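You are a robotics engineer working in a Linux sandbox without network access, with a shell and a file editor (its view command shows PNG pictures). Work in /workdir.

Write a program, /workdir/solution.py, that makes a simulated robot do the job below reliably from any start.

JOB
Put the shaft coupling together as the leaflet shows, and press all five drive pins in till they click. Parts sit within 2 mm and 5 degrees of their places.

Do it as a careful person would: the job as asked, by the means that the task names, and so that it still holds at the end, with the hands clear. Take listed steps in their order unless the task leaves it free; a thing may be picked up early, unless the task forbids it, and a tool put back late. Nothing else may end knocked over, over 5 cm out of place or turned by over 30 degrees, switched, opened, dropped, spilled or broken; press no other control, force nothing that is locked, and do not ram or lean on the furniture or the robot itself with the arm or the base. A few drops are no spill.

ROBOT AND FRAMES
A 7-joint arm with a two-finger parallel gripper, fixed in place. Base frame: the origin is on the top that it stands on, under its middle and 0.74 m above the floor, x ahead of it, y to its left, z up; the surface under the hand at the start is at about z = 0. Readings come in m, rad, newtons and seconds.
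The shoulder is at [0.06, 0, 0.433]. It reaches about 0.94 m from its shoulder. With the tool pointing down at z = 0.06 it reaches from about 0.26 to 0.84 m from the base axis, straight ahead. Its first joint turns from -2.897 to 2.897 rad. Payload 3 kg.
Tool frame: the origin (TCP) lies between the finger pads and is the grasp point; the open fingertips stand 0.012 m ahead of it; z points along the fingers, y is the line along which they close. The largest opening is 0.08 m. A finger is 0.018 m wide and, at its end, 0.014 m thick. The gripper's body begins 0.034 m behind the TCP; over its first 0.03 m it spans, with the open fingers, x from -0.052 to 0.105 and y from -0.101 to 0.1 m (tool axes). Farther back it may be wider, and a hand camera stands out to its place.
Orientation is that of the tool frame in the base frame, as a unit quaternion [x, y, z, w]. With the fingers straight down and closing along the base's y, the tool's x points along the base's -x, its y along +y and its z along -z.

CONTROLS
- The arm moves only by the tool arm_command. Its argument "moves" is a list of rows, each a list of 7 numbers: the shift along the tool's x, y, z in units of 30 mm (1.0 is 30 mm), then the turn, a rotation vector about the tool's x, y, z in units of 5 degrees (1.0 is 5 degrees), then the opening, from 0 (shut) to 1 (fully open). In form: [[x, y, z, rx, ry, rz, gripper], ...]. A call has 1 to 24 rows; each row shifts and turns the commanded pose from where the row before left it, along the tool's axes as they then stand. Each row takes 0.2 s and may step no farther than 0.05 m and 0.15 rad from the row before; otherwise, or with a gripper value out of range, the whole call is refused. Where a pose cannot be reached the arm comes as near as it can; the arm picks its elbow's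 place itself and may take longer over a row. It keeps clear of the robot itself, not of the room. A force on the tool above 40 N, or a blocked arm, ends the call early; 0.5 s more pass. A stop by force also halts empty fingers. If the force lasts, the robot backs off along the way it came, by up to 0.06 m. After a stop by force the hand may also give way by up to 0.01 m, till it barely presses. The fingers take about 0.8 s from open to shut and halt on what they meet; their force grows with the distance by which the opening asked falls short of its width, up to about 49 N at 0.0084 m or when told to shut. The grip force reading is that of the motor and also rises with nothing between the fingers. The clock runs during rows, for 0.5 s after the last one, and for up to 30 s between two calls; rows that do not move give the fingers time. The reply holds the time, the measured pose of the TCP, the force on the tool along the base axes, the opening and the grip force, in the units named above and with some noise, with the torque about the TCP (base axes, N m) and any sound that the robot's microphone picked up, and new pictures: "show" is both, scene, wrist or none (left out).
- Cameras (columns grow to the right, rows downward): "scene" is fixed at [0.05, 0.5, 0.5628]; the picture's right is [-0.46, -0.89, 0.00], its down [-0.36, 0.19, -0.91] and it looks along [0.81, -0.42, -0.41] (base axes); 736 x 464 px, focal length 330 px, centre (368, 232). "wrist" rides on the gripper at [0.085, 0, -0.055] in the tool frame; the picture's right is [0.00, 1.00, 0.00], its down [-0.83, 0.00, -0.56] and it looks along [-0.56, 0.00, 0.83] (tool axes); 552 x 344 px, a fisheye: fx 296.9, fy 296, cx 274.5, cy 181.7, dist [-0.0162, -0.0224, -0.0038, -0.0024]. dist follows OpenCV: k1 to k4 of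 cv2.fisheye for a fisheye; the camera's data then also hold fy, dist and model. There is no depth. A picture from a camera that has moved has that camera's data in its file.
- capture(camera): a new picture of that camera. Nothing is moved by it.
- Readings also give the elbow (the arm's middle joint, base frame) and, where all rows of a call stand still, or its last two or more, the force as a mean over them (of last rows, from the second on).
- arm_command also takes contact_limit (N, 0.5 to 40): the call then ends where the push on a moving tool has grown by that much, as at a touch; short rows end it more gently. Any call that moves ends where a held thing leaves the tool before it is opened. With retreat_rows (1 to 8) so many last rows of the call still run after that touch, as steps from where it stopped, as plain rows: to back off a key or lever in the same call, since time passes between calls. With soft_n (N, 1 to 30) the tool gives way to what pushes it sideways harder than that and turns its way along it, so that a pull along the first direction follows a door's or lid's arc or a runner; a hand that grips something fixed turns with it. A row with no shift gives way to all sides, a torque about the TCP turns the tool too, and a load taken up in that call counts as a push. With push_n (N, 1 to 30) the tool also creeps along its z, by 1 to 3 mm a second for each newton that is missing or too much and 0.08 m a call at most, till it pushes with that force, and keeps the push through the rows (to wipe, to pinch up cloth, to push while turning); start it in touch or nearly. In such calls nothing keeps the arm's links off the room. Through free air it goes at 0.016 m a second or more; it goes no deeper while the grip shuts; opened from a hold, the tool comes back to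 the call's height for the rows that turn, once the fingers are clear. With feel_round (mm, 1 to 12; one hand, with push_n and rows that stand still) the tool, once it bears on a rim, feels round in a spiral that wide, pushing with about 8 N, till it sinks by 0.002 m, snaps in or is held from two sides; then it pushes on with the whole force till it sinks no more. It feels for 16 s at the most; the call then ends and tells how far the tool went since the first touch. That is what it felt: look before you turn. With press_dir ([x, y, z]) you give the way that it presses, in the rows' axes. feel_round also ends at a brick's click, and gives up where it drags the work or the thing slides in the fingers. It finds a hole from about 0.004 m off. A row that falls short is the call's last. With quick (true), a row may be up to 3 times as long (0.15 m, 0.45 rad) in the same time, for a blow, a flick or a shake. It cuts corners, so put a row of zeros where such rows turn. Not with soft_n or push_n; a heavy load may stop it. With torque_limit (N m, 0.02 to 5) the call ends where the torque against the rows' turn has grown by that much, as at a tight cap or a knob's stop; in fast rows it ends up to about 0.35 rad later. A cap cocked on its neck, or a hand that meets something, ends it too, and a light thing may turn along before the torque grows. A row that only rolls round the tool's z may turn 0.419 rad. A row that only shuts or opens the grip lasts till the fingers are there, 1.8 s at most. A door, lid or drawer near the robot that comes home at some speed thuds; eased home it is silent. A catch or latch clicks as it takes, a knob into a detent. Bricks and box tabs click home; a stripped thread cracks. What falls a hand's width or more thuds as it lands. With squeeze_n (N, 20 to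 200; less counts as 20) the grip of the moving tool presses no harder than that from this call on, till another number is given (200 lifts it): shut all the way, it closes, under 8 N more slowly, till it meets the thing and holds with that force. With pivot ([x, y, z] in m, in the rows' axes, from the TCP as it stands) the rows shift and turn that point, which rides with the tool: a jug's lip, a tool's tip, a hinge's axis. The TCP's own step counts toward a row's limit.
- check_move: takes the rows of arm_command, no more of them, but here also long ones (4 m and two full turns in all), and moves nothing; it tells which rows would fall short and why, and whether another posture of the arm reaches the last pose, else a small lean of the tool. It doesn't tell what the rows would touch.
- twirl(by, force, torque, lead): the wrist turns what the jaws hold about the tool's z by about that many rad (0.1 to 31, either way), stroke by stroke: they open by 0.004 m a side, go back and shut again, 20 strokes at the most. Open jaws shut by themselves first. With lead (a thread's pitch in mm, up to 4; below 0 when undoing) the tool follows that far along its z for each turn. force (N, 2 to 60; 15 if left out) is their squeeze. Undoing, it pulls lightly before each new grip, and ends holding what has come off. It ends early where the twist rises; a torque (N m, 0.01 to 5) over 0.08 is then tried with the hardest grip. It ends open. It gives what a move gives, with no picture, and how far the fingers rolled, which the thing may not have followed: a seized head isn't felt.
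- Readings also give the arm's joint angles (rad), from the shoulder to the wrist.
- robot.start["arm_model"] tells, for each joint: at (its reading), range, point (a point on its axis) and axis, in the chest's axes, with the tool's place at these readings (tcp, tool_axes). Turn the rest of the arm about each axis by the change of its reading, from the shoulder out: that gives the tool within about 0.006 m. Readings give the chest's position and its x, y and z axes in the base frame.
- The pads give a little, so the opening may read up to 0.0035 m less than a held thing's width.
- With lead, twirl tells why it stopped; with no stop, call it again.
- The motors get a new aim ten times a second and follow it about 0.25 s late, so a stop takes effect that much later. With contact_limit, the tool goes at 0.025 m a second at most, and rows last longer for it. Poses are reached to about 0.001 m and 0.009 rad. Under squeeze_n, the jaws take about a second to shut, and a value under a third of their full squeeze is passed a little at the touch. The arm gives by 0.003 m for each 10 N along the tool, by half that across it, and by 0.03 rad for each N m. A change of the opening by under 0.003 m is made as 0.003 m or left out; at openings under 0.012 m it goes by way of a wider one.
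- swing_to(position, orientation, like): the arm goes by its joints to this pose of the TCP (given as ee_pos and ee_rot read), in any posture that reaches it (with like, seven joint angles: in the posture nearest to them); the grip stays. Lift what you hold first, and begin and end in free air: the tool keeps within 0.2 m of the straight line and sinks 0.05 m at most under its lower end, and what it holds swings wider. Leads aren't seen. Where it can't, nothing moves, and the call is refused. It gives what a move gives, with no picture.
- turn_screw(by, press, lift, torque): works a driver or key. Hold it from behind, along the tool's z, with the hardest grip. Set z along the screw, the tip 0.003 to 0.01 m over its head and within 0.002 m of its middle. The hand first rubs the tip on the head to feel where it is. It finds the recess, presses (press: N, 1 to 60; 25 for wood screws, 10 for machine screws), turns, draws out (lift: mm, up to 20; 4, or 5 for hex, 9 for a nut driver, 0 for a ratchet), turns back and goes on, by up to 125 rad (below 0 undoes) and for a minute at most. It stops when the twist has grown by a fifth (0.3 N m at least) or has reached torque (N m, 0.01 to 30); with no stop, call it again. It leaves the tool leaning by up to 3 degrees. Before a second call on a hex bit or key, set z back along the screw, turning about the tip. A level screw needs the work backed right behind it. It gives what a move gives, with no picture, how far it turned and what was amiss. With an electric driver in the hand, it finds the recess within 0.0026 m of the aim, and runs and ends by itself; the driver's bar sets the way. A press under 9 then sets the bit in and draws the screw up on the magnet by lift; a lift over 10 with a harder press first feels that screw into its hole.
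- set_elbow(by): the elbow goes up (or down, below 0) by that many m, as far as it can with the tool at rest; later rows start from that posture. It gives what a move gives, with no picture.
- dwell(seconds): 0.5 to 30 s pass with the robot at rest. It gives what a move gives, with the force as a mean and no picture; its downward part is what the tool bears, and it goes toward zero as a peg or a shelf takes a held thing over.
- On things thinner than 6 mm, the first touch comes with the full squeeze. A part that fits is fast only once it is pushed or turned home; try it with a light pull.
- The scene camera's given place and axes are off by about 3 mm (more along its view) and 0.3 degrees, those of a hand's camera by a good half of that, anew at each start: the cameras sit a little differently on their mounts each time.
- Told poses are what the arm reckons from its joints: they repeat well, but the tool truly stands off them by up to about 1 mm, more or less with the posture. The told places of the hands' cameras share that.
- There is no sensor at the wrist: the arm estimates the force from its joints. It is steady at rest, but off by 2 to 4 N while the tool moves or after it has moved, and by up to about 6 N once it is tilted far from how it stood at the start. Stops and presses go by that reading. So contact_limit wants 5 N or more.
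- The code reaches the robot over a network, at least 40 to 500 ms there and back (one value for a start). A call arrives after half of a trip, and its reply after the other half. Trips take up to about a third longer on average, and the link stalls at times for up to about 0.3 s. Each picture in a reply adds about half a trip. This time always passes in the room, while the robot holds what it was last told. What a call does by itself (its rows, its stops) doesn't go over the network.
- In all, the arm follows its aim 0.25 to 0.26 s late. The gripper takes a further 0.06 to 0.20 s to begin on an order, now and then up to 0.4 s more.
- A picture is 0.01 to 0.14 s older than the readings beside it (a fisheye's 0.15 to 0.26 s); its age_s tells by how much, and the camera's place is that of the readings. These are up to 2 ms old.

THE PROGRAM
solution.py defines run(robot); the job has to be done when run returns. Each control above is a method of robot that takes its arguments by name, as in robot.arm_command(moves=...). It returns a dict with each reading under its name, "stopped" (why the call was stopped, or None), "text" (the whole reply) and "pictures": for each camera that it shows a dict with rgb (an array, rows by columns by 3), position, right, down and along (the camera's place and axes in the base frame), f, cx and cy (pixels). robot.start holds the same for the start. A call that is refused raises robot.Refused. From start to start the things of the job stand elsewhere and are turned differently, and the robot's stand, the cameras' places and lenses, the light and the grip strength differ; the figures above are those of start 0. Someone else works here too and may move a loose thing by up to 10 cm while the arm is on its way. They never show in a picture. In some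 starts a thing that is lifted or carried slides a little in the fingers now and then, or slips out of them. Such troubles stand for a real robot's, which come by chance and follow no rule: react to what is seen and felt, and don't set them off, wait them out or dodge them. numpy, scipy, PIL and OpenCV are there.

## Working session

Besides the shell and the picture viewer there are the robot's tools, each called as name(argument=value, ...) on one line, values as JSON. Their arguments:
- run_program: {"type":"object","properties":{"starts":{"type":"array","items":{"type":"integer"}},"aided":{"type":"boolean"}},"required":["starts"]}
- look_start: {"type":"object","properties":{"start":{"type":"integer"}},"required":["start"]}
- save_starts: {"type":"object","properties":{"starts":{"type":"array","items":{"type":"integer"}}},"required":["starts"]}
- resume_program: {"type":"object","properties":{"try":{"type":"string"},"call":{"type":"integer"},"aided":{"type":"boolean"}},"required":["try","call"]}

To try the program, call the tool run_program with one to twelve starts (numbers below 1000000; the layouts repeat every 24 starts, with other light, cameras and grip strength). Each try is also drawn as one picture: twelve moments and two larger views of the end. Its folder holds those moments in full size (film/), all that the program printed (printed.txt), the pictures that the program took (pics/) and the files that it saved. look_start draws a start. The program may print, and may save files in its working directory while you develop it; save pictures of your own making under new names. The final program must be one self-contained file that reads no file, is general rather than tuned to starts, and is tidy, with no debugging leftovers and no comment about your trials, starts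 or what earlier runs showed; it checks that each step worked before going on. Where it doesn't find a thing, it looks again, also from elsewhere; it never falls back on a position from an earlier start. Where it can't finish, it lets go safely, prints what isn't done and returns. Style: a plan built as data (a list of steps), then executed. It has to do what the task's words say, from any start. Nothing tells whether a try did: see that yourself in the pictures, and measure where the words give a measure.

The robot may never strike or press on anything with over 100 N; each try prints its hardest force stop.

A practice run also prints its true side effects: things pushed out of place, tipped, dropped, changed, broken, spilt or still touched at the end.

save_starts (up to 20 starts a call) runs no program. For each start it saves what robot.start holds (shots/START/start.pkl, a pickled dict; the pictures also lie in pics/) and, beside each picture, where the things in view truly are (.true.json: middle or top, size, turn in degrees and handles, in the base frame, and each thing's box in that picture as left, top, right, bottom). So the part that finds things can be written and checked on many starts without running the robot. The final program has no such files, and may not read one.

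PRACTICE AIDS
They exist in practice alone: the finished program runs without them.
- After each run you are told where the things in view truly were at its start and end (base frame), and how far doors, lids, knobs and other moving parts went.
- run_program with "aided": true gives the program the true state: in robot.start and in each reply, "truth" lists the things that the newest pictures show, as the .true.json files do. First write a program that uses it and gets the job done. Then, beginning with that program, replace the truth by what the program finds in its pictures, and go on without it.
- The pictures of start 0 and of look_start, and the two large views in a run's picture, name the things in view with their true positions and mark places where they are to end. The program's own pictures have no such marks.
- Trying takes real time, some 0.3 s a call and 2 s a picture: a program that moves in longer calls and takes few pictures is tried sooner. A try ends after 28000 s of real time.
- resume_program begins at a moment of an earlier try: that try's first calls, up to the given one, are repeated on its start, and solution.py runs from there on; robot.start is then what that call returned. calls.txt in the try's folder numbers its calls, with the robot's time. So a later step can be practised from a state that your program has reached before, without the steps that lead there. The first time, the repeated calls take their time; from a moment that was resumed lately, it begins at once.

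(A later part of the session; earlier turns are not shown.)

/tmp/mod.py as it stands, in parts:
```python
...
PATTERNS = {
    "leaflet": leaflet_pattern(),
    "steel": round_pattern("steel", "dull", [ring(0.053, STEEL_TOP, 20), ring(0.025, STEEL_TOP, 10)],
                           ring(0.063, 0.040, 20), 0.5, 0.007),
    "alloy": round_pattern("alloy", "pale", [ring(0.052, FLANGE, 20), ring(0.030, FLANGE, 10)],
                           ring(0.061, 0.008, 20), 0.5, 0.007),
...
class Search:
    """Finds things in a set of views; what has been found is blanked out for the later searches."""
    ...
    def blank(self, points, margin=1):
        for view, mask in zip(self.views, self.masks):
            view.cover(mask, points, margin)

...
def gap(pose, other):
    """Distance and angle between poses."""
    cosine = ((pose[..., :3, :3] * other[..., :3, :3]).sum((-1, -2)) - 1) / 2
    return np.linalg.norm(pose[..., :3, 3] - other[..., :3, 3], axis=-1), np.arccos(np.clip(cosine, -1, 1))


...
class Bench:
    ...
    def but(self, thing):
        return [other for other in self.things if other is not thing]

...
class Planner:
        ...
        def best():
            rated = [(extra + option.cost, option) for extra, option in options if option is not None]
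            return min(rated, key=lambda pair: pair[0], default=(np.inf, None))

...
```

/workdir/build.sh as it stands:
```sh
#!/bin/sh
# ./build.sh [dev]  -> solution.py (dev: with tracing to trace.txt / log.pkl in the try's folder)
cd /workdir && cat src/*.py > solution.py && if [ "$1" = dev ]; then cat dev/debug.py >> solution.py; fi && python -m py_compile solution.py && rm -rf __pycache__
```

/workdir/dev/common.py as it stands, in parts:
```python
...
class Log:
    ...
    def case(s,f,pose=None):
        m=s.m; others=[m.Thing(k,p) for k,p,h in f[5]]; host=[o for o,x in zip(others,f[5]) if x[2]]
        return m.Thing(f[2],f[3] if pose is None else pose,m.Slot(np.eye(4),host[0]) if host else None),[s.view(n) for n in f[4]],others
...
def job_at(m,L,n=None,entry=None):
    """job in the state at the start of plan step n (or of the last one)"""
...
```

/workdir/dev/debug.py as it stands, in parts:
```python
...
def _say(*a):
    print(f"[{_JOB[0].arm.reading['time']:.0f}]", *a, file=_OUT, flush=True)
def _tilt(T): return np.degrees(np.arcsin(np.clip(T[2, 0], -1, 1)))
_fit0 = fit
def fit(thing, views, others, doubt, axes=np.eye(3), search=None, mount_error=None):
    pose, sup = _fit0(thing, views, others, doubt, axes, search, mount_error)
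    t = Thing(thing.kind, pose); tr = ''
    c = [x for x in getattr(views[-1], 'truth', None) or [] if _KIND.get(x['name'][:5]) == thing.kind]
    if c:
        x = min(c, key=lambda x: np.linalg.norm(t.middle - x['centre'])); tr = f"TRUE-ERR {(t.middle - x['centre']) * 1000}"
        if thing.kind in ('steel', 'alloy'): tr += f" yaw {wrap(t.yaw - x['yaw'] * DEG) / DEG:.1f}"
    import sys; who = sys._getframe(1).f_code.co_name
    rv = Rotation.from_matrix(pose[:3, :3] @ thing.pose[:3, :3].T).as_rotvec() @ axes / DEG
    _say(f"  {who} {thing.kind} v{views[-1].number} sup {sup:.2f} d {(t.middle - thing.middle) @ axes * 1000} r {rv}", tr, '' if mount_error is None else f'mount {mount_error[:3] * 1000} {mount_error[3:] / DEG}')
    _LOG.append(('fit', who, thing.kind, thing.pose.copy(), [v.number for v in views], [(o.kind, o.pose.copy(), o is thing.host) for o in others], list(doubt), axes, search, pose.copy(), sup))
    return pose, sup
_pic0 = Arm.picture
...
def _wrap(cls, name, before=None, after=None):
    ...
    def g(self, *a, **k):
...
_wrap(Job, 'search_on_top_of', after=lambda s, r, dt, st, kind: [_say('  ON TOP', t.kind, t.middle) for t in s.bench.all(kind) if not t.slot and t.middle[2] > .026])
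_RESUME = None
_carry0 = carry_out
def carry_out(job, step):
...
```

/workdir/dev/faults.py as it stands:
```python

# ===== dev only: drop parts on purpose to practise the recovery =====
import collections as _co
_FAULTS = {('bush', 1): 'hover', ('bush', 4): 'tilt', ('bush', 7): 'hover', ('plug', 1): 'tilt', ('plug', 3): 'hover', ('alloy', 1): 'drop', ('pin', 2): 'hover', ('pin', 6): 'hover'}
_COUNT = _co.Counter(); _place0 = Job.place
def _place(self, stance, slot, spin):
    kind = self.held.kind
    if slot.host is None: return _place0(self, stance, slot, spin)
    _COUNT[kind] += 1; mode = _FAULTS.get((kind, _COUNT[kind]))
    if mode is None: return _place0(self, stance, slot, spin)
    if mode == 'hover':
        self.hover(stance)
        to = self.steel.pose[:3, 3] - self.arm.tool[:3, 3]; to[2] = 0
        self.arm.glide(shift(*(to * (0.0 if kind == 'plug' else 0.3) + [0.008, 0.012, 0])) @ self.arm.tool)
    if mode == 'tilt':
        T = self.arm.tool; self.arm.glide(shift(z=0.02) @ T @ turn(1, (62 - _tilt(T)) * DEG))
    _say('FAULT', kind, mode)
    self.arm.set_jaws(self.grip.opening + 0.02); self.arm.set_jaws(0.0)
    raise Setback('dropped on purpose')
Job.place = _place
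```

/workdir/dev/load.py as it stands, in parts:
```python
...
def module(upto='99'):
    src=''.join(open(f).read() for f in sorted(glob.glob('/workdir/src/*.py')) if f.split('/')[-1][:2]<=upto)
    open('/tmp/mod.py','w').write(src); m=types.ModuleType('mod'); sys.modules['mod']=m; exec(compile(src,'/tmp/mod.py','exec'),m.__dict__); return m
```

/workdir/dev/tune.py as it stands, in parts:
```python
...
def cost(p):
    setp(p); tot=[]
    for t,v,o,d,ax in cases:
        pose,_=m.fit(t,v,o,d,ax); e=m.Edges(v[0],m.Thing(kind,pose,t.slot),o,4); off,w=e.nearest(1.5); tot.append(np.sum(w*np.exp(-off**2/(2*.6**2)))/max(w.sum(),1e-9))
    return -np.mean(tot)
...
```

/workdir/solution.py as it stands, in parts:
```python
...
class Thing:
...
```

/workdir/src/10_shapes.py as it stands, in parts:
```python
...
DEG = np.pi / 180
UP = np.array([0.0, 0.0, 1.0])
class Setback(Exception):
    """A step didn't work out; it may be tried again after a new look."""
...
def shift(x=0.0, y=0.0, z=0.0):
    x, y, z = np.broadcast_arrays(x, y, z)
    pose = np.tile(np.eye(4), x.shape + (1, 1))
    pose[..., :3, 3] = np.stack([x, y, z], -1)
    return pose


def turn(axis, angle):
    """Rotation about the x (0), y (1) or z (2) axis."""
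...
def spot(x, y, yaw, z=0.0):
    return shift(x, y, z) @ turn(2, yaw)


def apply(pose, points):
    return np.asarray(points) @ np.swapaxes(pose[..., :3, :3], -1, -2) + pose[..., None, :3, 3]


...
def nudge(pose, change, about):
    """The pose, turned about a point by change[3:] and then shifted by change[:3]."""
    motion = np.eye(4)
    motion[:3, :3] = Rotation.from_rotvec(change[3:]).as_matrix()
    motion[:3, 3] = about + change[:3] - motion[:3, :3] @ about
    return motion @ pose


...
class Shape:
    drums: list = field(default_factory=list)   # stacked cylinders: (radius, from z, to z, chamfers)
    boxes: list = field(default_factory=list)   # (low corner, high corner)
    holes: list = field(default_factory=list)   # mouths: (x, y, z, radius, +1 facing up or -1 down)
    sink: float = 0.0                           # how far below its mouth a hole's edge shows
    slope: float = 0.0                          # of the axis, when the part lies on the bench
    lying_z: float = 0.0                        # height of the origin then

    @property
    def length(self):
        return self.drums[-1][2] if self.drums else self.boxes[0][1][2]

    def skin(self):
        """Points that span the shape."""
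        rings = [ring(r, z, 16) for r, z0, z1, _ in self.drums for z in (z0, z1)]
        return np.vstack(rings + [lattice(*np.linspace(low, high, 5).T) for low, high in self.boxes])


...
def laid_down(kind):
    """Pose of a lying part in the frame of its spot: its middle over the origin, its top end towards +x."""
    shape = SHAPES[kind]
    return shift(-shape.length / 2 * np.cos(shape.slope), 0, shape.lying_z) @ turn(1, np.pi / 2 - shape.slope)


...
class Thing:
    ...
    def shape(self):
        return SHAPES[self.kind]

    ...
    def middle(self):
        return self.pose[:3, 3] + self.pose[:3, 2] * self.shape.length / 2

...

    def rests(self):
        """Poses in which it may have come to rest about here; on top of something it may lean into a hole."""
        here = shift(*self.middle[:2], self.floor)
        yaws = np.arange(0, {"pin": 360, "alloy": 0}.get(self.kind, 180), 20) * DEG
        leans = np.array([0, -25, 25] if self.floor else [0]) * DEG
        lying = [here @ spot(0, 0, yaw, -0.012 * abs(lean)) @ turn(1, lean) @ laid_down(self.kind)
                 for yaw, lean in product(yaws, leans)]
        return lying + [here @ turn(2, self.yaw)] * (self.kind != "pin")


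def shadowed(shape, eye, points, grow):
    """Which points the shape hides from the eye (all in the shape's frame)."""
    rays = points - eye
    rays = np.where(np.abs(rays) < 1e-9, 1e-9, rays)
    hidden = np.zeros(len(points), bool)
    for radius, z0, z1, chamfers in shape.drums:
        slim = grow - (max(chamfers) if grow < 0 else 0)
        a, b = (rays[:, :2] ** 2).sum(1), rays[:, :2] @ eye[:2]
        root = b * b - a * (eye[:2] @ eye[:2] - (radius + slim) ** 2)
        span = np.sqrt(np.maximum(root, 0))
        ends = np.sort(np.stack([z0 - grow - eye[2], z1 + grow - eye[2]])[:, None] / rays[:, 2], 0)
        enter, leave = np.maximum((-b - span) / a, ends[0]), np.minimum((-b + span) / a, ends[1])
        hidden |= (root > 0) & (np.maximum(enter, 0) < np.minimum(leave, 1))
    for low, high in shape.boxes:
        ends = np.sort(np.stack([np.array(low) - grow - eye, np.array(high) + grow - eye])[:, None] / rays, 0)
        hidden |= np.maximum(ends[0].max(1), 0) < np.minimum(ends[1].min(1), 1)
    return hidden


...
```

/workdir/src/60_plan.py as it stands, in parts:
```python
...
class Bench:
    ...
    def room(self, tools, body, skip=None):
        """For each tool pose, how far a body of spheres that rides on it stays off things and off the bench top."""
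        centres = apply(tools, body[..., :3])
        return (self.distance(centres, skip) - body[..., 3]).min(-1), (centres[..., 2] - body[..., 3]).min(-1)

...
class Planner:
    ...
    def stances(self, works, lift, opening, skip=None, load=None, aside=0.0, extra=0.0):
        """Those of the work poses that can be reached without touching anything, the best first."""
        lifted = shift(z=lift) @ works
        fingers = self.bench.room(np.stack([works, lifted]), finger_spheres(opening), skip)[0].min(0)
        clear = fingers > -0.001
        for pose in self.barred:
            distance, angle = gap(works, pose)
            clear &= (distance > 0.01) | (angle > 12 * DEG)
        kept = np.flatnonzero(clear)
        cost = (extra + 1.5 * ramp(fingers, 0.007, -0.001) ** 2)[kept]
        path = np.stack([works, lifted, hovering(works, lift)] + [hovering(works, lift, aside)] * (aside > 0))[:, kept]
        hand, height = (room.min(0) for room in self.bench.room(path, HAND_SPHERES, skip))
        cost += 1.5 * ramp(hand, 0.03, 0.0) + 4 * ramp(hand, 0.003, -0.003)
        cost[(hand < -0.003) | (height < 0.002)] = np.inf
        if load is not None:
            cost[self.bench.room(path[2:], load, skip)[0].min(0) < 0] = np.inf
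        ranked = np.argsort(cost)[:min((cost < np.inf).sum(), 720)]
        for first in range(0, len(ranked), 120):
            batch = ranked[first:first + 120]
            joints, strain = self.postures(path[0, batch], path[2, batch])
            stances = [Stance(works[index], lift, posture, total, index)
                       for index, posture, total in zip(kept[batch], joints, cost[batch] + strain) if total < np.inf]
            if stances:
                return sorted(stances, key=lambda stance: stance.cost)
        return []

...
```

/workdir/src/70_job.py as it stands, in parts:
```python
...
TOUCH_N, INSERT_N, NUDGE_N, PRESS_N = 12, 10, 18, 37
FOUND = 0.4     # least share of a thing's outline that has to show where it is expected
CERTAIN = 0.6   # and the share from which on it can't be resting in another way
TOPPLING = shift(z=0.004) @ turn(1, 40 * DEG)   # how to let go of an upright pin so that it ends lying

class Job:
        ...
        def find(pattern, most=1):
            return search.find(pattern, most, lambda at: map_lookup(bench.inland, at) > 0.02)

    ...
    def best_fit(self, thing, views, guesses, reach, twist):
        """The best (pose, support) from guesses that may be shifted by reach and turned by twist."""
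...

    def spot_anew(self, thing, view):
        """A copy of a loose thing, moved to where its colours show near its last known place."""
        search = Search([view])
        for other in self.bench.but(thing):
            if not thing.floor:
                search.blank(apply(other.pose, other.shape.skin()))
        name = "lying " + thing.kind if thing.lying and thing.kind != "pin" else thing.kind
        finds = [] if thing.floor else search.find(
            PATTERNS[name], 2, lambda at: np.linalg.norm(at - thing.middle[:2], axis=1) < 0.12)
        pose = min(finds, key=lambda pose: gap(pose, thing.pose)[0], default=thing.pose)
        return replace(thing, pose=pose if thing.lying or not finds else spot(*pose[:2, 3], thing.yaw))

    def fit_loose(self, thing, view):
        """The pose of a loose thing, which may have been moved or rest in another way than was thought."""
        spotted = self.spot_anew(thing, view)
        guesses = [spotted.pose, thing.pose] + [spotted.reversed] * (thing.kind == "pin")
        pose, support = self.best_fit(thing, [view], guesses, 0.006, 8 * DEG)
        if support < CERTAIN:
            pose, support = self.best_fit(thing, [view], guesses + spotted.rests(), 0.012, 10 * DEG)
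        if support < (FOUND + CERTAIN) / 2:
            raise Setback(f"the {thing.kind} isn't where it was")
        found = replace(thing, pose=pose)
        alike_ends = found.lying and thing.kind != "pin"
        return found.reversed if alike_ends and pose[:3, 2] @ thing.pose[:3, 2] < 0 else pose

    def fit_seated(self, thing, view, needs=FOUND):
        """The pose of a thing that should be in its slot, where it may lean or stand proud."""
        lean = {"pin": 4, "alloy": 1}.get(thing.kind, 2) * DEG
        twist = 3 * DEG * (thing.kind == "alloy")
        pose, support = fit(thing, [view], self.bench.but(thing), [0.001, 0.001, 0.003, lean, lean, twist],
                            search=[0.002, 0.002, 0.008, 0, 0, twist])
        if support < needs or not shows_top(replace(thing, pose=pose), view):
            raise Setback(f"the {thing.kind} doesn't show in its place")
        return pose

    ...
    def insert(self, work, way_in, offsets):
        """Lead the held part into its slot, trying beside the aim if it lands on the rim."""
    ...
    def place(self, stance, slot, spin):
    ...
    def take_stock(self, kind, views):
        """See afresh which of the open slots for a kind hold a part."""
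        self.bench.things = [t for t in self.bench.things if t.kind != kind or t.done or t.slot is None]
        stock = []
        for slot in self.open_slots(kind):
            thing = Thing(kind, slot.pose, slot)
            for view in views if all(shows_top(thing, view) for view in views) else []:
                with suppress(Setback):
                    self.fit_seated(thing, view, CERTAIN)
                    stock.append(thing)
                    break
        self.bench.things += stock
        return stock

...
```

```bash
cd /workdir && python - <<'EOF'
p='src/10_shapes.py'; s=open(p).read()
a=s.index("    @property\n    def reversed"); b=s.index("def shadowed(")
s=s[:a]+'''    def rests(self):
        """Poses in which it may have come to rest about here; on top of something it may lean into a hole."""
        here = shift(*self.middle[:2], self.floor)
        yaws = np.arange(0, {"bush": 180, "alloy": 0}.get(self.kind, 360), 20) * DEG
        leans = np.array([0, -25, 25] if self.floor else [0]) * DEG
        lying = [here @ spot(0, 0, yaw, -0.012 * abs(lean)) @ turn(1, lean) @ laid_down(self.kind)
                 for yaw, lean in product(yaws, leans)]
        return lying + [here @ turn(2, self.yaw)] * (self.kind != "pin")


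'''+s[b:]
open(p,'w').write(s)
p='src/70_job.py'; s=open(p).read()
s=s.replace('''FOUND = 0.4     # least share of a thing's outline that has to show where it is expected
CERTAIN = 0.6   # and the share from which on it can't be resting in another way
''','''FOUND, LIKELY, CERTAIN = 0.4, 0.6, 0.8  # shares of a thing's outline that show where they are expected
''')
s=s.replace("self.fit_seated(thing, view, CERTAIN)","self.fit_seated(thing, view, LIKELY)")
a=s.index("    def spot_anew("); b=s.index("    def fit_seated(")
s=s[:a]+'''    def spot_anew(self, thing, view):
        """Where a thing's colours show on the bench near its last known place; else that place."""
        search = Search([view])
        for other in self.bench.but(thing):
            search.blank(apply(other.pose, other.shape.skin()))
        name = "lying " + thing.kind if thing.lying and thing.kind != "pin" else thing.kind
        finds = search.find(PATTERNS[name], 2, lambda at: np.linalg.norm(at - thing.middle[:2], axis=1) < 0.12)
        pose = min(finds, key=lambda pose: gap(pose, thing.pose)[0], default=thing.pose)
        return pose if thing.lying else spot(*pose[:2, 3], thing.yaw)

    def fit_loose(self, thing, view):
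        """The pose of a loose thing, which may have been moved or rest in another way than was thought."""
        spotted = thing if thing.floor else replace(thing, pose=self.spot_anew(thing, view))
        guesses = [spotted.pose, thing.pose]
        if thing.lying:     # a half hidden part may have been found end for end
            guesses.append(nudge(spotted.pose, np.append(np.zeros(3), np.pi * UP), spotted.middle))
        pose, support = self.best_fit(thing, [view], guesses, 0.006, 8 * DEG)
        if support < CERTAIN:
            other = self.best_fit(thing, [view], guesses + spotted.rests(), 0.012, 10 * DEG)
            if other[1] > max(support + 0.1, LIKELY):
                pose, support = other
        if support < (LIKELY if thing.floor else FOUND):
            raise Setback(f"the {thing.kind} isn't where it was")
        if thing.kind == "bush" and pose[:3, 2] @ (thing.pose[:3, 2] + 5 * UP) < 0:
            return pose @ shift(z=thing.shape.length) @ turn(0, np.pi)     # its ends are alike
        return pose

'''+s[b:]
open(p,'w').write(s)
EOF
cd dev && export OMP_NUM_THREADS=1 && python /tmp/t23.py && cat > /tmp/t24.py <<'EOF'
# regression: fit_loose on every logged pick view of earlier runs
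import sys; sys.path.insert(0,'/workdir/dev')
from common import *
m=module('70'); globals().update(m.__dict__)
n=0;worst=0
for d in sys.argv[1:]:
    L=Log(m,d); j=job_at(m,L); seen=set()
    for f in L.fits:
        if f[1]=='fit_level' and f[8][0]==0.006 and f[4][-1] not in seen:
            seen.add(f[4][-1]); best=max([g for g in L.fits if g[1]=='fit_level' and g[8][0]==0.006 and g[4]==f[4]],key=lambda g:g[10])
            t,vs,others=L.case(best,best[9]); ref=t.middle; t.pose=shift(0.003,-0.002)@t.pose; j.bench.things=others+[t]
            try: t.pose=j.fit_loose(t,vs[0])
            except Setback: print(d,f[4],f[2],'SETBACK',best[10]); continue
            e=np.linalg.norm(t.middle-ref); a=np.degrees(np.arccos(min(t.pose[:3,2]@best[9][:3,2],1))); n+=1; worst=max(worst,e)
            if e>0.0006 or a>2: print(d,f[4],f[2],'diff',(t.middle-ref)*1000,a,best[10])
print(n,worst)
EOF
(python /tmp/t24.py $(ls ../runs | grep ^013) > /tmp/o1.txt 2>&1 &); sleep 1; python /tmp/t24.py $(ls ../runs | grep ^021); sleep 15; cat /tmp/o1.txt
```

```text
70 bush [0.98] err [ 5.17 -8.36  1.01] axis [ 0.01 -0.    1.  ] 0.3s
   transfer 0.8818663161146636 goal tilts [0, 0] 2.8s
129 plug [0.37, 0.98] err [ 0.07  0.42 -0.27] axis [0.33 0.87 0.37] 2.7s
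   transfer 0.6197704714624086 bench tilts [8, 7] 2.8s
24 bush [0.36, 0.95] err [ 0.45 -0.01  0.3 ] axis [-0.76 -0.37  0.54] 2.4s
25 bush [0.41, 1.0] err [-0.25 -0.62  0.58] axis [-0.8  -0.36  0.48] 3.2s
41 bush [0.51, 1.0] err [-0.77 -0.52 -0.16] axis [-0.79 -0.38  0.49] 2.9s
   transfer 3.917074249470616 goal tilts [45, -16] 6.0s
99 bush [0.6, 0.83] err [1.19 1.35 0.  ] axis [0.75 0.66 0.  ] 1.0s
100 bush [0.51, 0.79] err [ 0.57  0.84 -0.01] axis [-0.68 -0.74  0.  ] 1.2s
   transfer 5.36069101565758 bench tilts [7, 8] 5.6s
103 bush [0.93] err [-0.55  0.71  0.08] axis [-0. -0.  1.] 0.4s
104 bush [0.86] err [-0.36  0.55  0.08] axis [ 0. -0.  1.] 0.3s
   drag 1.9976505510791098 0.02977925123049973 [-0.   -0.01  0.01] 14.999999999999998 3.3s inf
207 0.0002448372543165144
206 0.0003280921423721106
```

```bash
cd /workdir && python - <<'EOF'
p='src/60_plan.py'; s=open(p).read()
s=s.replace('''            cost[self.bench.room(path[2:], load, skip)[0].min(0) < 0] = np.inf
''','''            room = self.bench.room(path[1:], load, skip)[0]
            cost[(room[0] < -0.003) | (room[1:].min(0) < 0)] = np.inf
''')
open(p,'w').write(s)
p='dev/debug.py'; s=open(p).read()
s=s.replace("who = sys._getframe(1).f_code.co_name\n","who = sys._getframe(1).f_code.co_name\n    if who == 'refined': who = 'fit_level'; _QUIET[0] = search[0] == 0.012 and thing.kind in ('bush', 'plug', 'pin')\n    else: _QUIET[0] = False\n    if _QUIET[0]: return pose, sup\n")
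s=s.replace("_fit0 = fit\n","_fit0 = fit; _QUIET = [False]\n")
s=s.replace("_RESUME = None\n","""_wrap(Job, 'best_fit', after=lambda s, r, dt, t, v, g, *a: len(g) > 3 and _say(f'  ANY REST {t.kind} v{v[0].number} sup {r[1]:.2f}', Thing(t.kind, r[0]).middle * 1000, r[0][:3, 2]))
_wrap(Planner, 'drag', after=lambda s, r, dt, t: _say(f'DRAG {t.kind} at {t.middle * 1000} cost {r[0].cost:.1f} tilt {_tilt(r[1]):.0f} opening {r[2]:.3f}'))
_wrap(Job, 'draw_out', after=lambda s, r, dt, t: _say('  drawn to', t.middle * 1000))
_RESUME = None
""",1)
open(p,'w').write(s)
EOF
cd dev && export OMP_NUM_THREADS=1 && python /tmp/t23.py | tail -6; cd .. && ./build.sh dev && cat dev/faults.py >> solution.py
```

```text
24 bush [0.36, 0.95] err [ 0.45 -0.01  0.3 ] axis [-0.76 -0.37  0.54] 2.4s
25 bush [0.41, 1.0] err [-0.25 -0.62  0.58] axis [-0.8  -0.36  0.48] 2.7s
41 bush [0.51, 1.0] err [-0.77 -0.52 -0.16] axis [-0.79 -0.38  0.49] 2.8s
   transfer 3.917074249470616 goal tilts [45, -16] 5.2s
99 bush [0.6, 0.83] err [1.19 1.35 0.  ] axis [0.75 0.66 0.  ] 0.9s
100 bush [0.51, 0.79] err [ 0.57  0.84 -0.01] axis [-0.68 -0.74  0.  ] 1.0sTraceback (most recent call last):
  File "/tmp/t23.py", line 32, in <module>
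    plan(*r)
    ~~~~^^^^
  File "/tmp/t23.py", line 23, in plan
    t0=time.time(); s,h,o=j.planner.drag(t); print('   drag',s.cost,o,h[:3,3]-t.middle,np.degrees(np.arcsin(h[2,0])),f'{time.time()-t0:.1f}s',j.planner.awkwardness(t))
                          ~~~~~~~~~~~~~~^^^
  File "/tmp/mod.py", line 1192, in drag
    raise Setback(f"no way to get hold of the {thing.kind}")
mod.Setback: no way to get hold of the bush
```

run_program(starts=[45,26,30,36], aided=true)

```text
start 45: the program ran to its end; ended at 1928 s after 857 calls; force stops 0; side effects: none; picture: runs/024_start45/film.png
truly, at the start (base frame, m): steel coupling half middle [0.595, 0.093, 0.023], turned -55.0 degrees; centring plug middle [0.442, 0.093, 0.02], turned 46.0 degrees; alloy coupling half middle [0.283, -0.078, 0.019], turned -153.0 degrees; buffer bush middle [0.584, 0.322, 0.01], turned -173.0 degrees; buffer bush middle [0.647, 0.18, 0.01], turned 64.0 degrees; buffer bush middle [0.747, 0.118, 0.01], turned 101.0 degrees; buffer bush middle [0.685, 0.289, 0.01], turned 149.0 degrees; buffer bush middle [0.593, 0.233, 0.01], turned -74.0 degrees; drive pin middle [0.709, 0.048, 0.008], turned -131.0 degrees; drive pin middle [0.555, -0.194, 0.008], turned 102.0 degrees; drive pin middle [0.556, -0.144, 0.008], turned 37.0 degrees; drive pin middle [0.466, 0.179, 0.008], turned -77.0 degrees; drive pin middle [0.351, 0.048, 0.008], turned 78.0 degrees
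truly, at the end (base frame, m): steel coupling half middle [0.594, 0.093, 0.023], turned -53.0 degrees; centring plug middle [0.595, 0.093, 0.048], turned 155.0 degrees; alloy coupling half middle [0.595, 0.093, 0.069], turned -53.0 degrees; buffer bush middle [0.632, 0.105, 0.04], turned 166.0 degrees; drive pin middle [0.617, 0.035, 0.022], turned 56.0 degrees; drive pin middle [0.594, 0.133, 0.052], turned 116.0 degrees; drive pin middle [0.571, 0.06, 0.052], turned -125.0 degrees; drive pin middle [0.618, 0.061, 0.052], turned -93.0 degrees; drive pin middle [0.556, 0.105, 0.052], turned 137.0 degrees; shaft coupling leaflet middle [0.854, 0.011, 0.133], turned -137.0 degrees; pin block middle [0.487, -0.146, 0.013], turned -129.0 degrees
put bush 1 into a pocket: dropped on purpose
put bush 3 into a pocket: dropped on purpose
put bush 5 into a pocket: dropped on purpose
put the plug into the bore: dropped on purpose
put the alloy half on, keyway over keyway: dropped on purpose
set pin 2 into its hole: dropped on purpose
set pin 5 into its hole: no way to get hold of the pin
set pin 5 into its hole: no way to get hold of the pin
set pin 5 into its hole: no pin in sight
set pin 5 into its hole: no way to get hold of the pin
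set pin 5 into its hole: no way to get hold of the pin
set pin 5 into its hole: no pin in sight
Not done: set pin 5 into its hole; press pin 5 till it clicks; move clear

start 26: the program ran to its end; ended at 1798 s after 896 calls; force stops 0; side effects: none; picture: runs/024_start26/film.png
truly, at the start (base frame, m): steel coupling half middle [0.587, 0.093, 0.023], turned 136.0 degrees; centring plug middle [0.404, -0.007, 0.02], turned -150.0 degrees; alloy coupling half middle [0.219, -0.06, 0.019], turned 131.0 degrees; buffer bush middle [0.701, 0.275, 0.01], turned -171.0 degrees; buffer bush middle [0.491, -0.027, 0.01], turned -52.0 degrees; buffer bush middle [0.442, 0.384, 0.01], turned 54.0 degrees; buffer bush middle [0.437, 0.248, 0.01], turned 75.0 degrees; buffer bush middle [0.493, 0.061, 0.01], turned -180.0 degrees; drive pin middle [0.706, 0.125, 0.008], turned 134.0 degrees; drive pin middle [0.422, 0.093, 0.008], turned 69.0 degrees; drive pin middle [0.385, -0.081, 0.008], turned 139.0 degrees; drive pin middle [0.381, 0.059, 0.008], turned 48.0 degrees; drive pin middle [0.455, -0.278, 0.008], turned 22.0 degrees; pin block middle [0.417, -0.191, 0.013], turned -135.0 degrees; shaft coupling leaflet middle [0.728, -0.134, 0.133], turned -135.0 degrees; rust guard aerosol can middle [0.368, -0.58, 0.095], turned -155.0 degrees
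truly, at the end (base frame, m): steel coupling half middle [0.587, 0.094, 0.023], turned 136.0 degrees; centring plug middle [0.587, 0.094, 0.048], turned -6.0 degrees; alloy coupling half middle [0.587, 0.094, 0.069], turned 136.0 degrees; drive pin middle [0.626, 0.088, 0.052], turned 121.0 degrees; drive pin middle [0.551, 0.075, 0.052], turned -134.0 degrees; drive pin middle [0.594, 0.054, 0.052], turned -55.0 degrees; drive pin middle [0.558, 0.121, 0.052], turned -23.0 degrees; drive pin middle [0.604, 0.13, 0.052], turned 25.0 degrees; shaft coupling leaflet middle [0.728, -0.134, 0.133], turned -135.0 degrees; pin block middle [0.417, -0.191, 0.013], turned -135.0 degrees
put bush 1 into a pocket: dropped on purpose
put bush 3 into a pocket: dropped on purpose
put bush 5 into a pocket: dropped on purpose
put the plug into the bore: dropped on purpose
put the alloy half on, keyway over keyway: dropped on purpose
set pin 2 into its hole: dropped on purpose
set pin 5 into its hole: dropped on purpose
set pin 5 into its hole: the pin doesn't go in
The coupling is assembled and all five pins have clicked.

start 30: the program ran to its end; ended at 2603 s after 1224 calls; force stops 0; side effects: none; picture: runs/024_start30/film.png
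truly, at the start (base frame, m): steel coupling half middle [0.683, 0.176, 0.023], turned -77.0 degrees; centring plug middle [0.494, 0.061, 0.02], turned 67.0 degrees; alloy coupling half middle [0.325, -0.093, 0.019], turned -133.0 degrees; buffer bush middle [0.457, 0.012, 0.01], turned -171.0 degrees; buffer bush middle [0.765, 0.291, 0.01], turned 101.0 degrees; buffer bush middle [0.854, 0.152, 0.01], turned 74.0 degrees; buffer bush middle [0.571, 0.111, 0.01], turned -48.0 degrees; buffer bush middle [0.547, 0.276, 0.01], turned -147.0 degrees; drive pin middle [0.457, 0.082, 0.008], turned 30.0 degrees; drive pin middle [0.412, 0.052, 0.008], turned 7.0 degrees; drive pin middle [0.541, 0.014, 0.008], turned -107.0 degrees; drive pin middle [0.251, -0.209, 0.008], turned -146.0 degrees; drive pin middle [0.342, -0.295, 0.008], turned 116.0 degrees; pin block middle [0.453, -0.155, 0.013], turned -135.0 degrees; shaft coupling leaflet middle [0.714, -0.152, 0.133], turned -131.0 degrees
truly, at the end (base frame, m): steel coupling half middle [0.681, 0.176, 0.023], turned -77.0 degrees; drive pin middle [0.419, 0.252, 0.008], turned -35.0 degrees
put bush 1 into a pocket: dropped on purpose
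put bush 3 into a pocket: dropped on purpose
put bush 5 into a pocket: dropped on purpose
put the plug into the bore: dropped on purpose
put the plug into the bore: the plug doesn't go in
put the plug into the bore: dropped on purpose
put the alloy half on, keyway over keyway: dropped on purpose
set pin 1 into its hole: the arm was stopped: the held thing left the tool; the commanded pose is now the measured one
set pin 1 into its hole: dropped on purpose
set pin 2 into its hole: dropped on purpose
set pin 2 into its hole: the arm was stopped: stopped in row 3: the force on the tool changed by as much as was asked; the commanded pose now lies on the row's line, as far along as the tool got
set pin 2 into its hole: the arm was stopped: stopped in row 4: the force on the tool changed by as much as was asked; the commanded pose now lies on the row's line, as far along as the tool got
set pin 2 into its hole: the arm was stopped: the held thing left the tool; the commanded pose is now the measured one
set pin 2 into its hole: the arm was stopped: the held thing left the tool; the commanded pose is now the measured one
set pin 2 into its hole: the arm was stopped: stopped in row 4: the force on the tool changed by as much as was asked; the commanded pose now lies on the row's line, as far along as the tool got
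Not done: set pin 2 into its hole; press pin 2 till it clicks; set pin 3 into its hole; press pin 3 till it clicks; set pin 4 into its hole; press pin 4 till it clicks; set pin 5 into its hole; press pin 5 till it clicks; move clear

start 36: the program ran to its end; ended at 2004 s after 1025 calls; force stops 1, the hardest at 40 N; side effects: none; picture: runs/024_start36/film.png
truly, at the start (base frame, m): steel coupling half middle [0.278, 0.483, 0.023], turned 12.0 degrees; centring plug middle [0.152, 0.491, 0.02], turned -176.0 degrees; alloy coupling half middle [0.192, 0.232, 0.019], turned -87.0 degrees; buffer bush middle [0.343, 0.696, 0.01], turned -62.0 degrees; buffer bush middle [0.449, 0.495, 0.01], turned 64.0 degrees; buffer bush middle [0.214, 0.743, 0.01], turned -86.0 degrees; buffer bush middle [0.438, 0.546, 0.01], turned 29.0 degrees; buffer bush middle [0.414, 0.412, 0.01], turned -37.0 degrees; drive pin middle [0.505, 0.401, 0.008], turned 17.0 degrees; drive pin middle [0.222, 0.318, 0.008], turned -164.0 degrees; drive pin middle [0.5, 0.11, 0.008], turned 167.0 degrees; drive pin middle [0.472, 0.166, 0.008], turned -4.0 degrees; drive pin middle [0.379, 0.121, 0.008], turned 135.0 degrees
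truly, at the end (base frame, m): steel coupling half middle [0.278, 0.482, 0.023], turned 12.0 degrees; centring plug middle [0.279, 0.482, 0.048], turned -21.0 degrees; alloy coupling half middle [0.278, 0.482, 0.069], turned 12.0 degrees; drive pin middle [0.252, 0.452, 0.052], turned -126.0 degrees; drive pin middle [0.299, 0.448, 0.052], turned -78.0 degrees; drive pin middle [0.242, 0.498, 0.052], turned 136.0 degrees; drive pin middle [0.317, 0.491, 0.052], turned 33.0 degrees; drive pin middle [0.282, 0.522, 0.052], turned -96.0 degrees; pin block middle [0.414, 0.216, 0.013], turned -83.0 degrees; shaft coupling leaflet middle [0.634, 0.432, 0.133], turned -91.0 degrees
put bush 1 into a pocket: dropped on purpose
put bush 3 into a pocket: dropped on purpose
put bush 5 into a pocket: dropped on purpose
put the plug into the bore: dropped on purpose
put the alloy half on, keyway over keyway: dropped on purpose
put the alloy half on, keyway over keyway: the alloy doesn't go in
set pin 2 into its hole: dropped on purpose
set pin 5 into its hole: dropped on purpose
set pin 5 into its hole: the pin doesn't go in
The coupling is assembled and all five pins have clicked.
```

```bash
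cd /workdir; cat > dev/tr.sh <<'EOF'
#!/bin/bash
# dev/tr.sh TRY FROM_TIME TO_TIME : condensed trace
awk -v a=$2 -v b=$3 '{t=substr($1,2)+0} t>=a && t<=b' /workdir/runs/$1*/trace.txt | grep -v -E "\] map |fit_level (steel|alloy|block)|vias|STEP" | sed -E 's/ q \[.*//; s/ +/ /g; s/stopped in //; s/the force on the tool changed.*/TOUCH/; s/; the commanded.*//; s/TRUE-ERR/E/; s/\[ /[/g' | cut -c1-${W:-150}
EOF
chmod +x dev/tr.sh; grep -E "FAULT|SETBACK|DRAG|drawn" runs/024_start30/trace.txt | cut -c1-90; dev/tr.sh 024_start30 1930 2420 | head -70
```

```text
[98] FAULT bush hover
[292] FAULT bush tilt
[601] FAULT bush hover
[750] FAULT plug tilt
[1062] FAULT plug hover
[1316] FAULT alloy drop
[1651] FAULT pin hover
[1945] FAULT pin hover
[2084] !! SETBACK in insert the arm was stopped: stopped in row 3: the force on the tool c
[2219] !! SETBACK in insert the arm was stopped: stopped in row 4: the force on the tool c
[2586] !! SETBACK in insert the arm was stopped: stopped in row 4: the force on the tool c
[1930] PLAN w18 pin at [689.26 136.34 72.74] -> alloy2 cost 0.1 (0.0,0.0) tilts 0,0
[1934] fit_seated pin v190 sup 0.91 d [0.14 0.15 1.86] r [-0.35 -4.05 -0.05] E [0.41 -0.5 1.61] 
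[1943] pick True 0.0167
[1945] FAULT pin hover
[2022] stock pin []
[2022] PLAN w43 pin at [538.06 -24.82 7.8 ] -> bench cost 1.0 (0.5,0.0) tilts 0,0
[2039] fit_level pin v205 sup 0.97 d [-0.83 -2.72 0.12] r [0. 0. 1.92] E [-0.75 0.37 -0.07] 
[2039] fit_level pin v205 sup 0.97 d [0.18 2.13 0.2 ] r [0. 0. -0.82] E [-0.77 0.31 -0. ] 
[2039] fit_level pin v205 sup 0.45 d [-0.3 -2.75 -0.08] r [-0. -0. -1.93] E [-0.22 0.33 -0.28] 
[2048] pick True 0.0425
[2059] PLAN w18 pin at [427.7 308.54 7.8 ] -> alloy2 cost 2.8 (0.0,2.2) tilts 45,-39
[2067] fit_level pin v206 sup 0.98 d [1.37 0.87 -0.06] r [-0. 0. -1.23] E [0.98 0.61 -0.26] 
[2067] fit_level pin v206 sup 0.98 d [1.28 -0.93 -0.06] r [-0. 0. 0.68] E [0.99 0.61 -0.26] 
[2067] fit_level pin v206 sup 0.45 d [2.12 1.25 -0.09] r [0. -0. -0.25] E [1.74 0.99 -0.29] 
[2075] pick True 0.0167
[2082] measure_grip pin v207 sup 0.90 d [0.3 0.61 0.78] r [-0. -0.02 0. ] E [-1.34 -0.72 -0.17] 
[2082] measure_grip pin v207 sup 0.90 d [0.27 0.61 0.83] r [-0. 0.08 0. ] E [-1.32 -0.66 -0.19] 
[2084] arm_command STOP row 3: TOUCH [] F [-0.9, 1.7, 0.4] at [690.1 192. 130.1]
[2084] !! SETBACK in insert the arm was stopped: row 3: TOUCH
[2180] stock pin []
[2180] PLAN w18 pin at [418.89 251.11 7.8 ] -> alloy2 cost 2.7 (0.0,2.2) tilts 45,-39
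[2202] fit_level pin v223 sup 0.97 d [0.52 1.28 -0.01] r [-0. 0. 1.53] E [0.42 0.05 -0.2 ] 
[2202] fit_level pin v223 sup 0.97 d [1.52 0.94 -0.01] r [-0. 0. -1.23] E [0.41 0.05 -0.21] 
[2202] fit_level pin v223 sup 0.51 d [1.11 1.64 -0.05] r [0. -0. 1.16] E [1. 0.41 -0.25] 
[2210] pick True 0.0167
[2216] measure_grip pin v224 sup 0.83 d [0.21 0.6 0.06] r [0. -0.36 -0. ] E [-1.05 -0.71 0.45] 
[2216] measure_grip pin v224 sup 0.83 d [0.37 0.6 -0.08] r [0. -0.8 -0. ] E [-1.11 -0.91 0.46] 
[2219] arm_command STOP row 4: TOUCH [] F [-2.4, -0.3, 2.1] at [694.5 202.5 121.8]
[2219] !! SETBACK in insert the arm was stopped: row 4: TOUCH
[2305] stock pin []
[2305] PLAN w18 pin at [417.61 249.66 7.8 ] -> alloy2 cost 2.7 (0.0,2.2) tilts 45,-39
[2324] fit_level pin v239 sup 0.99 d [0.11 0.07 0.04] r [-0. 0. 2.5] E [0.79 0.59 -0.16] 
[2324] fit_level pin v239 sup 0.99 d [0.18 0.94 0.04] r [-0. 0. -1.47] E [0.79 0.6 -0.16] 
[2324] fit_level pin v239 sup 0.53 d [0.81 0.49 -0.06] r [0. -0. 1.63] E [1.49 1.02 -0.26] 
[2332] pick True 0.0167
[2336] swing_to STOP the held thing left the tool ['heard: thud'] F [-2.6, 0.1, 0.0] at [564.7 287.3 124.4]
[2405] stock pin []
[2405] PLAN w18 pin at [609.3 362.15 7.8 ] -> alloy0 cost 2.2 (0.8,0.2) tilts 35,-49
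```

```bash
cd /workdir && grep -H -E "SETBACK|DRAG|drawn|FAULT (pin|plug|alloy)" runs/024_start{26,36,45}/trace.txt | sed 's/runs\/024_//; s/\/trace.txt//' | cut -c1-130; grep -n "doesn't go in" runs/024_start30/trace.txt; W=130 dev/tr.sh 024_start30 750 1070 | grep -v "sup 0.[0-5]" | head -50
```

```text
start26:[695] FAULT plug tilt
start26:[810] FAULT alloy drop
start26:[1086] FAULT pin hover
start26:[1442] FAULT pin hover
start36:[659] FAULT plug tilt
start36:[824] FAULT alloy drop
start36:[1287] FAULT pin hover
start36:[1667] FAULT pin hover
start45:[745] FAULT plug tilt
start45:[877] FAULT alloy drop
start45:[1194] FAULT pin hover
start45:[1501] !! SETBACK in drag no way to get hold of the pin
start45:[1557] !! SETBACK in drag no way to get hold of the pin
start45:[1749] !! SETBACK in drag no way to get hold of the pin
start45:[1809] !! SETBACK in drag no way to get hold of the pin
[750] FAULT plug tilt
[799] stock plug []
[799] PLAN w28 plug at [510.9 23.25 20. ] -> steel0 cost 0.8 (0.0,0.3) tilts 15,15
[817] ANY REST plug v88 sup 0.93 [510.56 24.23 19.79] [0.89 0.27 0.37]
[817] fit_level pin v88 sup 0.99 d [0.9 1.17 0.05] r [-0. 0. 1.42] E [-0.09 -0.44 -0.15] 
[817] pick False 0.0384
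[817] PLAN w28 plug at [510.56 24.23 19.79] -> steel0 cost 1.4 (0.5,0.7) tilts 45,-23
[822] fit_level plug v89 sup 0.93 d [0.15 -0.4 0.17] r [0. -0. 0.27] E [0.7 -0.16 -0.04] 
[822] fit_level plug v89 sup 0.92 d [-0.87 0.94 0.13] r [0. -0. 2.4] E [0.73 -0.16 0.05] 
[822] fit_level pin v89 sup 0.97 d [0.49 -0.21 -0.03] r [-0. 0. 0.42] E [0.4 -0.65 -0.18] 
[831] pick True 0.0273
[836] measure_grip plug v90 sup 0.65 d [-0.18 1.25 -0.55] r [-0. -0.05 0. ] E [-1.11 0.71 0.98] 
[836] measure_grip plug v90 sup 0.63 d [1.32 0.8 -3.49] r [-0. 9.11 0. ] E [-3.26 -0.7 3.09] 
[844] arm_command STOP row 11: TOUCH [] F [0.3, -1.1, 1.0] at [692.4 179.3 74.8]
[848] arm_command STOP row 7: TOUCH [] F [-0.6, -1.1, -0.3] at [691.6 179.7 80.6]
[854] arm_command STOP row 11: TOUCH [] F [1.4, -1.0, 0.5] at [691.2 179.1 75. ]
[859] arm_command STOP row 6: TOUCH [] F [-0.1, 0.0, -2.9] at [691.6 179.2 81.5]
[863] arm_command STOP row 6: TOUCH [] F [-1.3, 0.3, -0.7] at [693.4 180.3 83. ]
[865] insert False way 18.0 off [-0.91 -0.24 31.35] F [-1.3, -0.4, -0.9]
[867] measure_grip plug v91 sup 0.78 d [-0.18 -0.1 -0.54] r [-0. -0.3 0. ] E [-1.24 -0.12 1.25] 
[867] measure_grip plug v91 sup 0.84 d [-0.18 -0.1 -0.52] r [-0. -0.78 0. ] E [-1.24 -0.12 1.24] 
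[873] arm_command STOP row 6: TOUCH [] F [-1.1, -0.7, -1.7] at [691.3 179.2 80.7]
[878] arm_command STOP row 7: TOUCH [] F [1.1, -2.1, 0.6] at [690.1 179.8 81. ]
[883] arm_command STOP row 8: TOUCH [] F [0.8, -0.1, 0.9] at [690.5 178.7 75.5]
[887] arm_command STOP row 6: TOUCH [] F [-2.3, 0.0, -1.3] at [693.7 178.3 83. ]
[891] arm_command STOP row 6: TOUCH [] F [-0.3, -2.0, 1.8] at [692.5 181.3 82.3]
[895] arm_command STOP row 6: TOUCH [] F [-0.5, 0.2, 0.9] at [690.5 182.9 82.3]
[900] arm_command STOP row 10: TOUCH [] F [1.2, -2.0, -0.6] at [689.6 178.8 76.3]
[904] arm_command STOP row 6: TOUCH [] F [0.4, -1.8, -1.1] at [692.1 177. 82.8]
[908] arm_command STOP row 6: TOUCH [] F [-0.2, -0.4, -1.0] at [694.1 180.5 82.7]
[910] insert False way 18.0 off [-0.69 -0.09 32.1 ] F [-0.5, 0.2, -3.5]
[1022] stock plug []
[1022] PLAN w28 plug at [457.82 332.91 20. ] -> steel0 cost 0.8 (0.0,0.3) tilts 15,15
[1050] fit_level plug v107 sup 0.94 d [-1.25 0.21 -0.07] r [0. 0. -0.] E [0.34 0.71 -0.07] 
[1050] fit_level plug v107 sup 0.94 d [-0.48 1.79 -0.06] r [0. 0. -0.] E [0.34 0.7 -0.06] 
[1058] pick True 0.027
[1062] FAULT plug hover
```

```bash
cd /workdir && W=125 dev/tr.sh 024_start26 1442 1660 | grep -v "fit_level.*sup 0.[0-5]" | head -32; echo; W=125 dev/tr.sh 024_start36 1667 1860 | grep -v "fit_level.*sup 0.[0-5]" | head -22; echo; awk '{t=substr($1,2)+0} t>=824 && t<=990' runs/024_start36/trace.txt | grep -v "\] map" | sed -E 's/ q \[.*//; s/ +/ /g; s/stopped in //;s/TRUE-ERR/E/' | cut -c1-135 | head -30
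```

```text
[1442] FAULT pin hover
[1495] stock pin []
[1495] PLAN w18 pin at [666.93 102.68 7.8 ] -> alloy3 cost 4.1 (2.6,0.5) tilts 35,-49
[1514] fit_level pin v142 sup 0.96 d [-0.84 -0.39 -0.04] r [-0. 0. -0.46] E [0.58 0.89 -0.23] 
[1514] fit_level pin v142 sup 0.99 d [-6.33 -1.79 -0.04] r [-0. 0. -1.78] E [0.6 0.89 -0.24] 
[1514] pick False 0.0283
[1514] PLAN w18 pin at [660.6 100.89 7.76] -> alloy3 cost 2.9 (1.6,0.5) tilts 35,-49
[1517] fit_level pin v143 sup 1.00 d [0.42 0.6 -0.05] r [0. -0. -4.64] E [0.33 1.11 -0.25] 
[1517] fit_level pin v143 sup 1.00 d [-0.27 0.22 -0.05] r [0. -0. -0.04] E [0.34 1.11 -0.29] 
[1517] fit_level pin v143 sup 0.62 d [0.38 0.56 -0.01] r [-0. -0. -3.62] E [0.28 1.07 -0.21] 
[1526] pick True 0.0168
[1535] measure_grip pin v144 sup 0.88 d [-0.27 -0.46 0.31] r [-0. -0.13 0. ] E [0.92 -0.13 1. ] 
[1535] measure_grip pin v144 sup 0.66 d [2.04 -0.36 5.45] r [0. 3.34 -0. ] E [-1.44 0.38 -4.1 ] 
[1541] arm_command STOP row 7: TOUCH [] F [-1.8, 0.3, 0.5] at [634.4 86.1 100.8]
[1545] arm_command STOP row 5: TOUCH [] F [-1.9, 0.9, 1.5] at [633.3 84.7 100.8]
[1550] arm_command STOP row 9: TOUCH [] F [-1.4, -2.0, 1.5] at [637.3 85.7 94.7]
[1555] arm_command STOP row 6: TOUCH [] F [-1.7, 0.8, 0.5] at [634.4 87.9 100.9]
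[1560] arm_command STOP row 6: TOUCH [] F [-2.2, -0.5, 1.2] at [632.7 86.5 100.7]
[1561] insert False way 10.0 off [0.3 -0.14 24.7 ] F [-4.1, 0.0, -0.3]
[1564] measure_grip pin v145 sup 0.85 d [-0.03 0.06 0.01] r [0. -0.38 -0. ] E [0.44 0.54 0.78] 
[1564] measure_grip pin v145 sup 0.67 d [2.12 0.02 4.46] r [0. -1.33 -0. ] E [-1.45 1.06 -3.75] 
[1570] arm_command STOP row 7: TOUCH [] F [-1.3, -0.1, 1.0] at [633.9 87.6 100.7]
[1575] arm_command STOP row 6: TOUCH [] F [-1.1, 2.7, 1.7] at [635.3 84.6 100.4]
[1579] arm_command STOP row 6: TOUCH [] F [-1.9, 0.8, 1.8] at [636. 87.6 100.3]
[1583] arm_command STOP row 5: TOUCH [] F [-1.8, 2.0, 1.2] at [633.7 88. 100.8]
[1588] arm_command STOP row 5: TOUCH [] F [-2.5, 1.2, 1.9] at [632.6 85.9 100.7]
[1592] arm_command STOP row 5: TOUCH [] F [-1.4, 0.3, 2.4] at [633.5 84. 100.7]
[1596] arm_command STOP row 7: TOUCH [] F [-0.2, 0.2, 1.7] at [637. 85.9 99.7]
[1601] arm_command STOP row 6: TOUCH [] F [-2.8, 0.3, 0.5] at [634.1 89.2 100.5]
[1605] arm_command STOP row 6: TOUCH [] F [-1.1, 0.6, 2.1] at [631.3 87.9 100.9]
[1607] insert False way 10.0 off [0.65 0.08 25. ] F [-1.3, -0.4, -1.6]

[1667] FAULT pin hover
[1755] stock pin []
[1755] PLAN w18 pin at [299.12 557.46 7.8 ] -> alloy1 cost 3.0 (1.2,0.8) tilts 35,-49
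[1775] fit_level pin v168 sup 0.94 d [0.47 0.6 -0.03] r [-0. 0. -0.26] E [-0.14 0.16 -0.22] 
[1775] fit_level pin v168 sup 0.95 d [-0.25 -5.27 -0.04] r [-0. 0. -1.59] E [-0.13 0.19 -0.23] 
[1775] fit_level pin v168 sup 0.61 d [0.46 0.5 -0. ] r [0. -0. 0.24] E [-0.14 0.06 -0.2 ] 
[1775] pick False 0.0279
[1775] PLAN w18 pin at [298.87 552.19 7.77] -> alloy1 cost 2.7 (1.1,0.8) tilts 35,-49
[1777] fit_level pin v169 sup 0.99 d [0.87 1.14 -0.06] r [-0. -0. 3.85] E [-0.16 0.25 -0.26] 
[1777] fit_level pin v169 sup 0.99 d [-0.03 0.07 -0.06] r [-0. 0. -0.13] E [-0.16 0.26 -0.3 ] 
[1786] pick True 0.0168
[1795] measure_grip pin v170 sup 0.79 d [-0.87 -0.48 -0.27] r [0. -0.19 -0. ] E [0.42 1.27 1.24] 
[1795] measure_grip pin v170 sup 0.85 d [-2.87 -0.37 2.49] r [0. -2.8 -0. ] E [0.65 -2.12 0.95] 
[1801] arm_command STOP row 6: TOUCH [] F [0.1, -0.3, 0.6] at [282.1 530.4 100.1]
[1806] arm_command STOP row 6: TOUCH [] F [1.2, 0.0, 0.0] at [283.4 530.7 100.1]
[1810] arm_command STOP row 6: TOUCH [] F [0.6, -0.9, -0.2] at [282.7 532. 99.7]
[1814] arm_command STOP row 6: TOUCH [] F [-0.8, 0.1, -0.2] at [281. 530.5 99.8]
[1818] arm_command STOP row 6: TOUCH [] F [-1.1, -0.7, -1.6] at [282.7 528.5 100.1]
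[1820] insert False way 10.0 off [0.21 -0.96 23.73] F [0.5, -0.9, -0.8]
[1822] measure_grip pin v171 sup 0.79 d [-0.88 0.22 -0.99] r [0. -0.5 -0. ] E [-0.36 3.66 1.21] 
[1822] measure_grip pin v171 sup 0.91 d [-3.22 0.29 2.14] r [0. -5.77 -0. ] E [-0.12 -0.24 0.95] 
[1828] arm_command STOP row 6: TOUCH [] F [0.2, -1.6, 0.5] at [281.9 530.1 99.8]

[824] pick True 0.0458
[824] FAULT alloy drop
[832] vias 1 0.5s
[875] swing posture [-1.69 -0.06 0. 2.37 0. 1.25 -0. ] -> [-1.54 -0.05 -0.15 2.37 -0. 1.25 0. ]
[922] stock alloy []
[922] fit_level steel v105 sup 0.95 d [-0.25 0.2 -0.27] r [-0. 0. 0.44] E [-0.68 -0.15 0.26] yaw 0.3 
[922] stock alloy []
[948] fit_level alloy v106 sup 0.57 d [-0.71 -0.23 0.24] r [ 0. 0. -0.45] E [ 0.9 0.96 -5.66] yaw 71.0 
[948] PLAN w46 alloy at [217.9 245.96 19.34] -> steel0 cost 1.1 (0.0,0.2) tilts 30,30
[954] fit_level alloy v107 sup 0.45 d [-0.12 -3.97 -0.16] r [ 0. -0. 0.97] E [ 0.66 -0.12 -6.06] yaw -0.1 
[954] fit_level alloy v107 sup 0.46 d [-0.22 -1.3 -0.11] r [ 0. -0. 1.43] E [ 0.68 -0.34 -5.77] yaw 0.4 
[954] fit_level alloy v107 sup 0.45 d [-0.1 -4.12 -0.09] r [ 0. -0. 1.24] E [ 0.68 -0.27 -5.99] yaw 0.2 
[954] fit_level alloy v107 sup 0.47 d [-0.2 -1.35 -0.08] r [ 0. -0. 1.59] E [ 0.7 -0.39 -5.74] yaw 0.6 
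[954] fit_level alloy v107 sup 0.45 d [-0.1 -4.12 -0.09] r [ 0. -0. 1.24] E [ 0.68 -0.27 -5.99] yaw 0.2 
[962] pick True 0.0458
[962] vias 1 0.4s
[968] measure_grip alloy v108 sup 0.62 d [-1.66 0.91 -3.72] r [ 0.02 -0.45 0.33] E [-2.82 -0.12 -3.87] yaw 0.4 
[968] measure_grip alloy v108 sup 0.77 d [ 1.46 0.75 -6.13] r [-0.03 -7.49 -0.4 ] E [-1.32 -0.4 -0.22] yaw 1.1 
[968] fit_level steel v108 sup 0.98 d [-0.42 0.24 0.11] r [-0. -0. 0.38] E [-1.1 0.09 0.37] yaw 0.7 
[977] arm_command STOP row 14: TOUCH [] F [-2.5, 1.3, -4.9] at [281.2 482. 90.4]
[990] arm_command STOP row 13: TOUCH [] F [-0.2, 0.0, -2.4] at [281.1 481.8 89.9]
```

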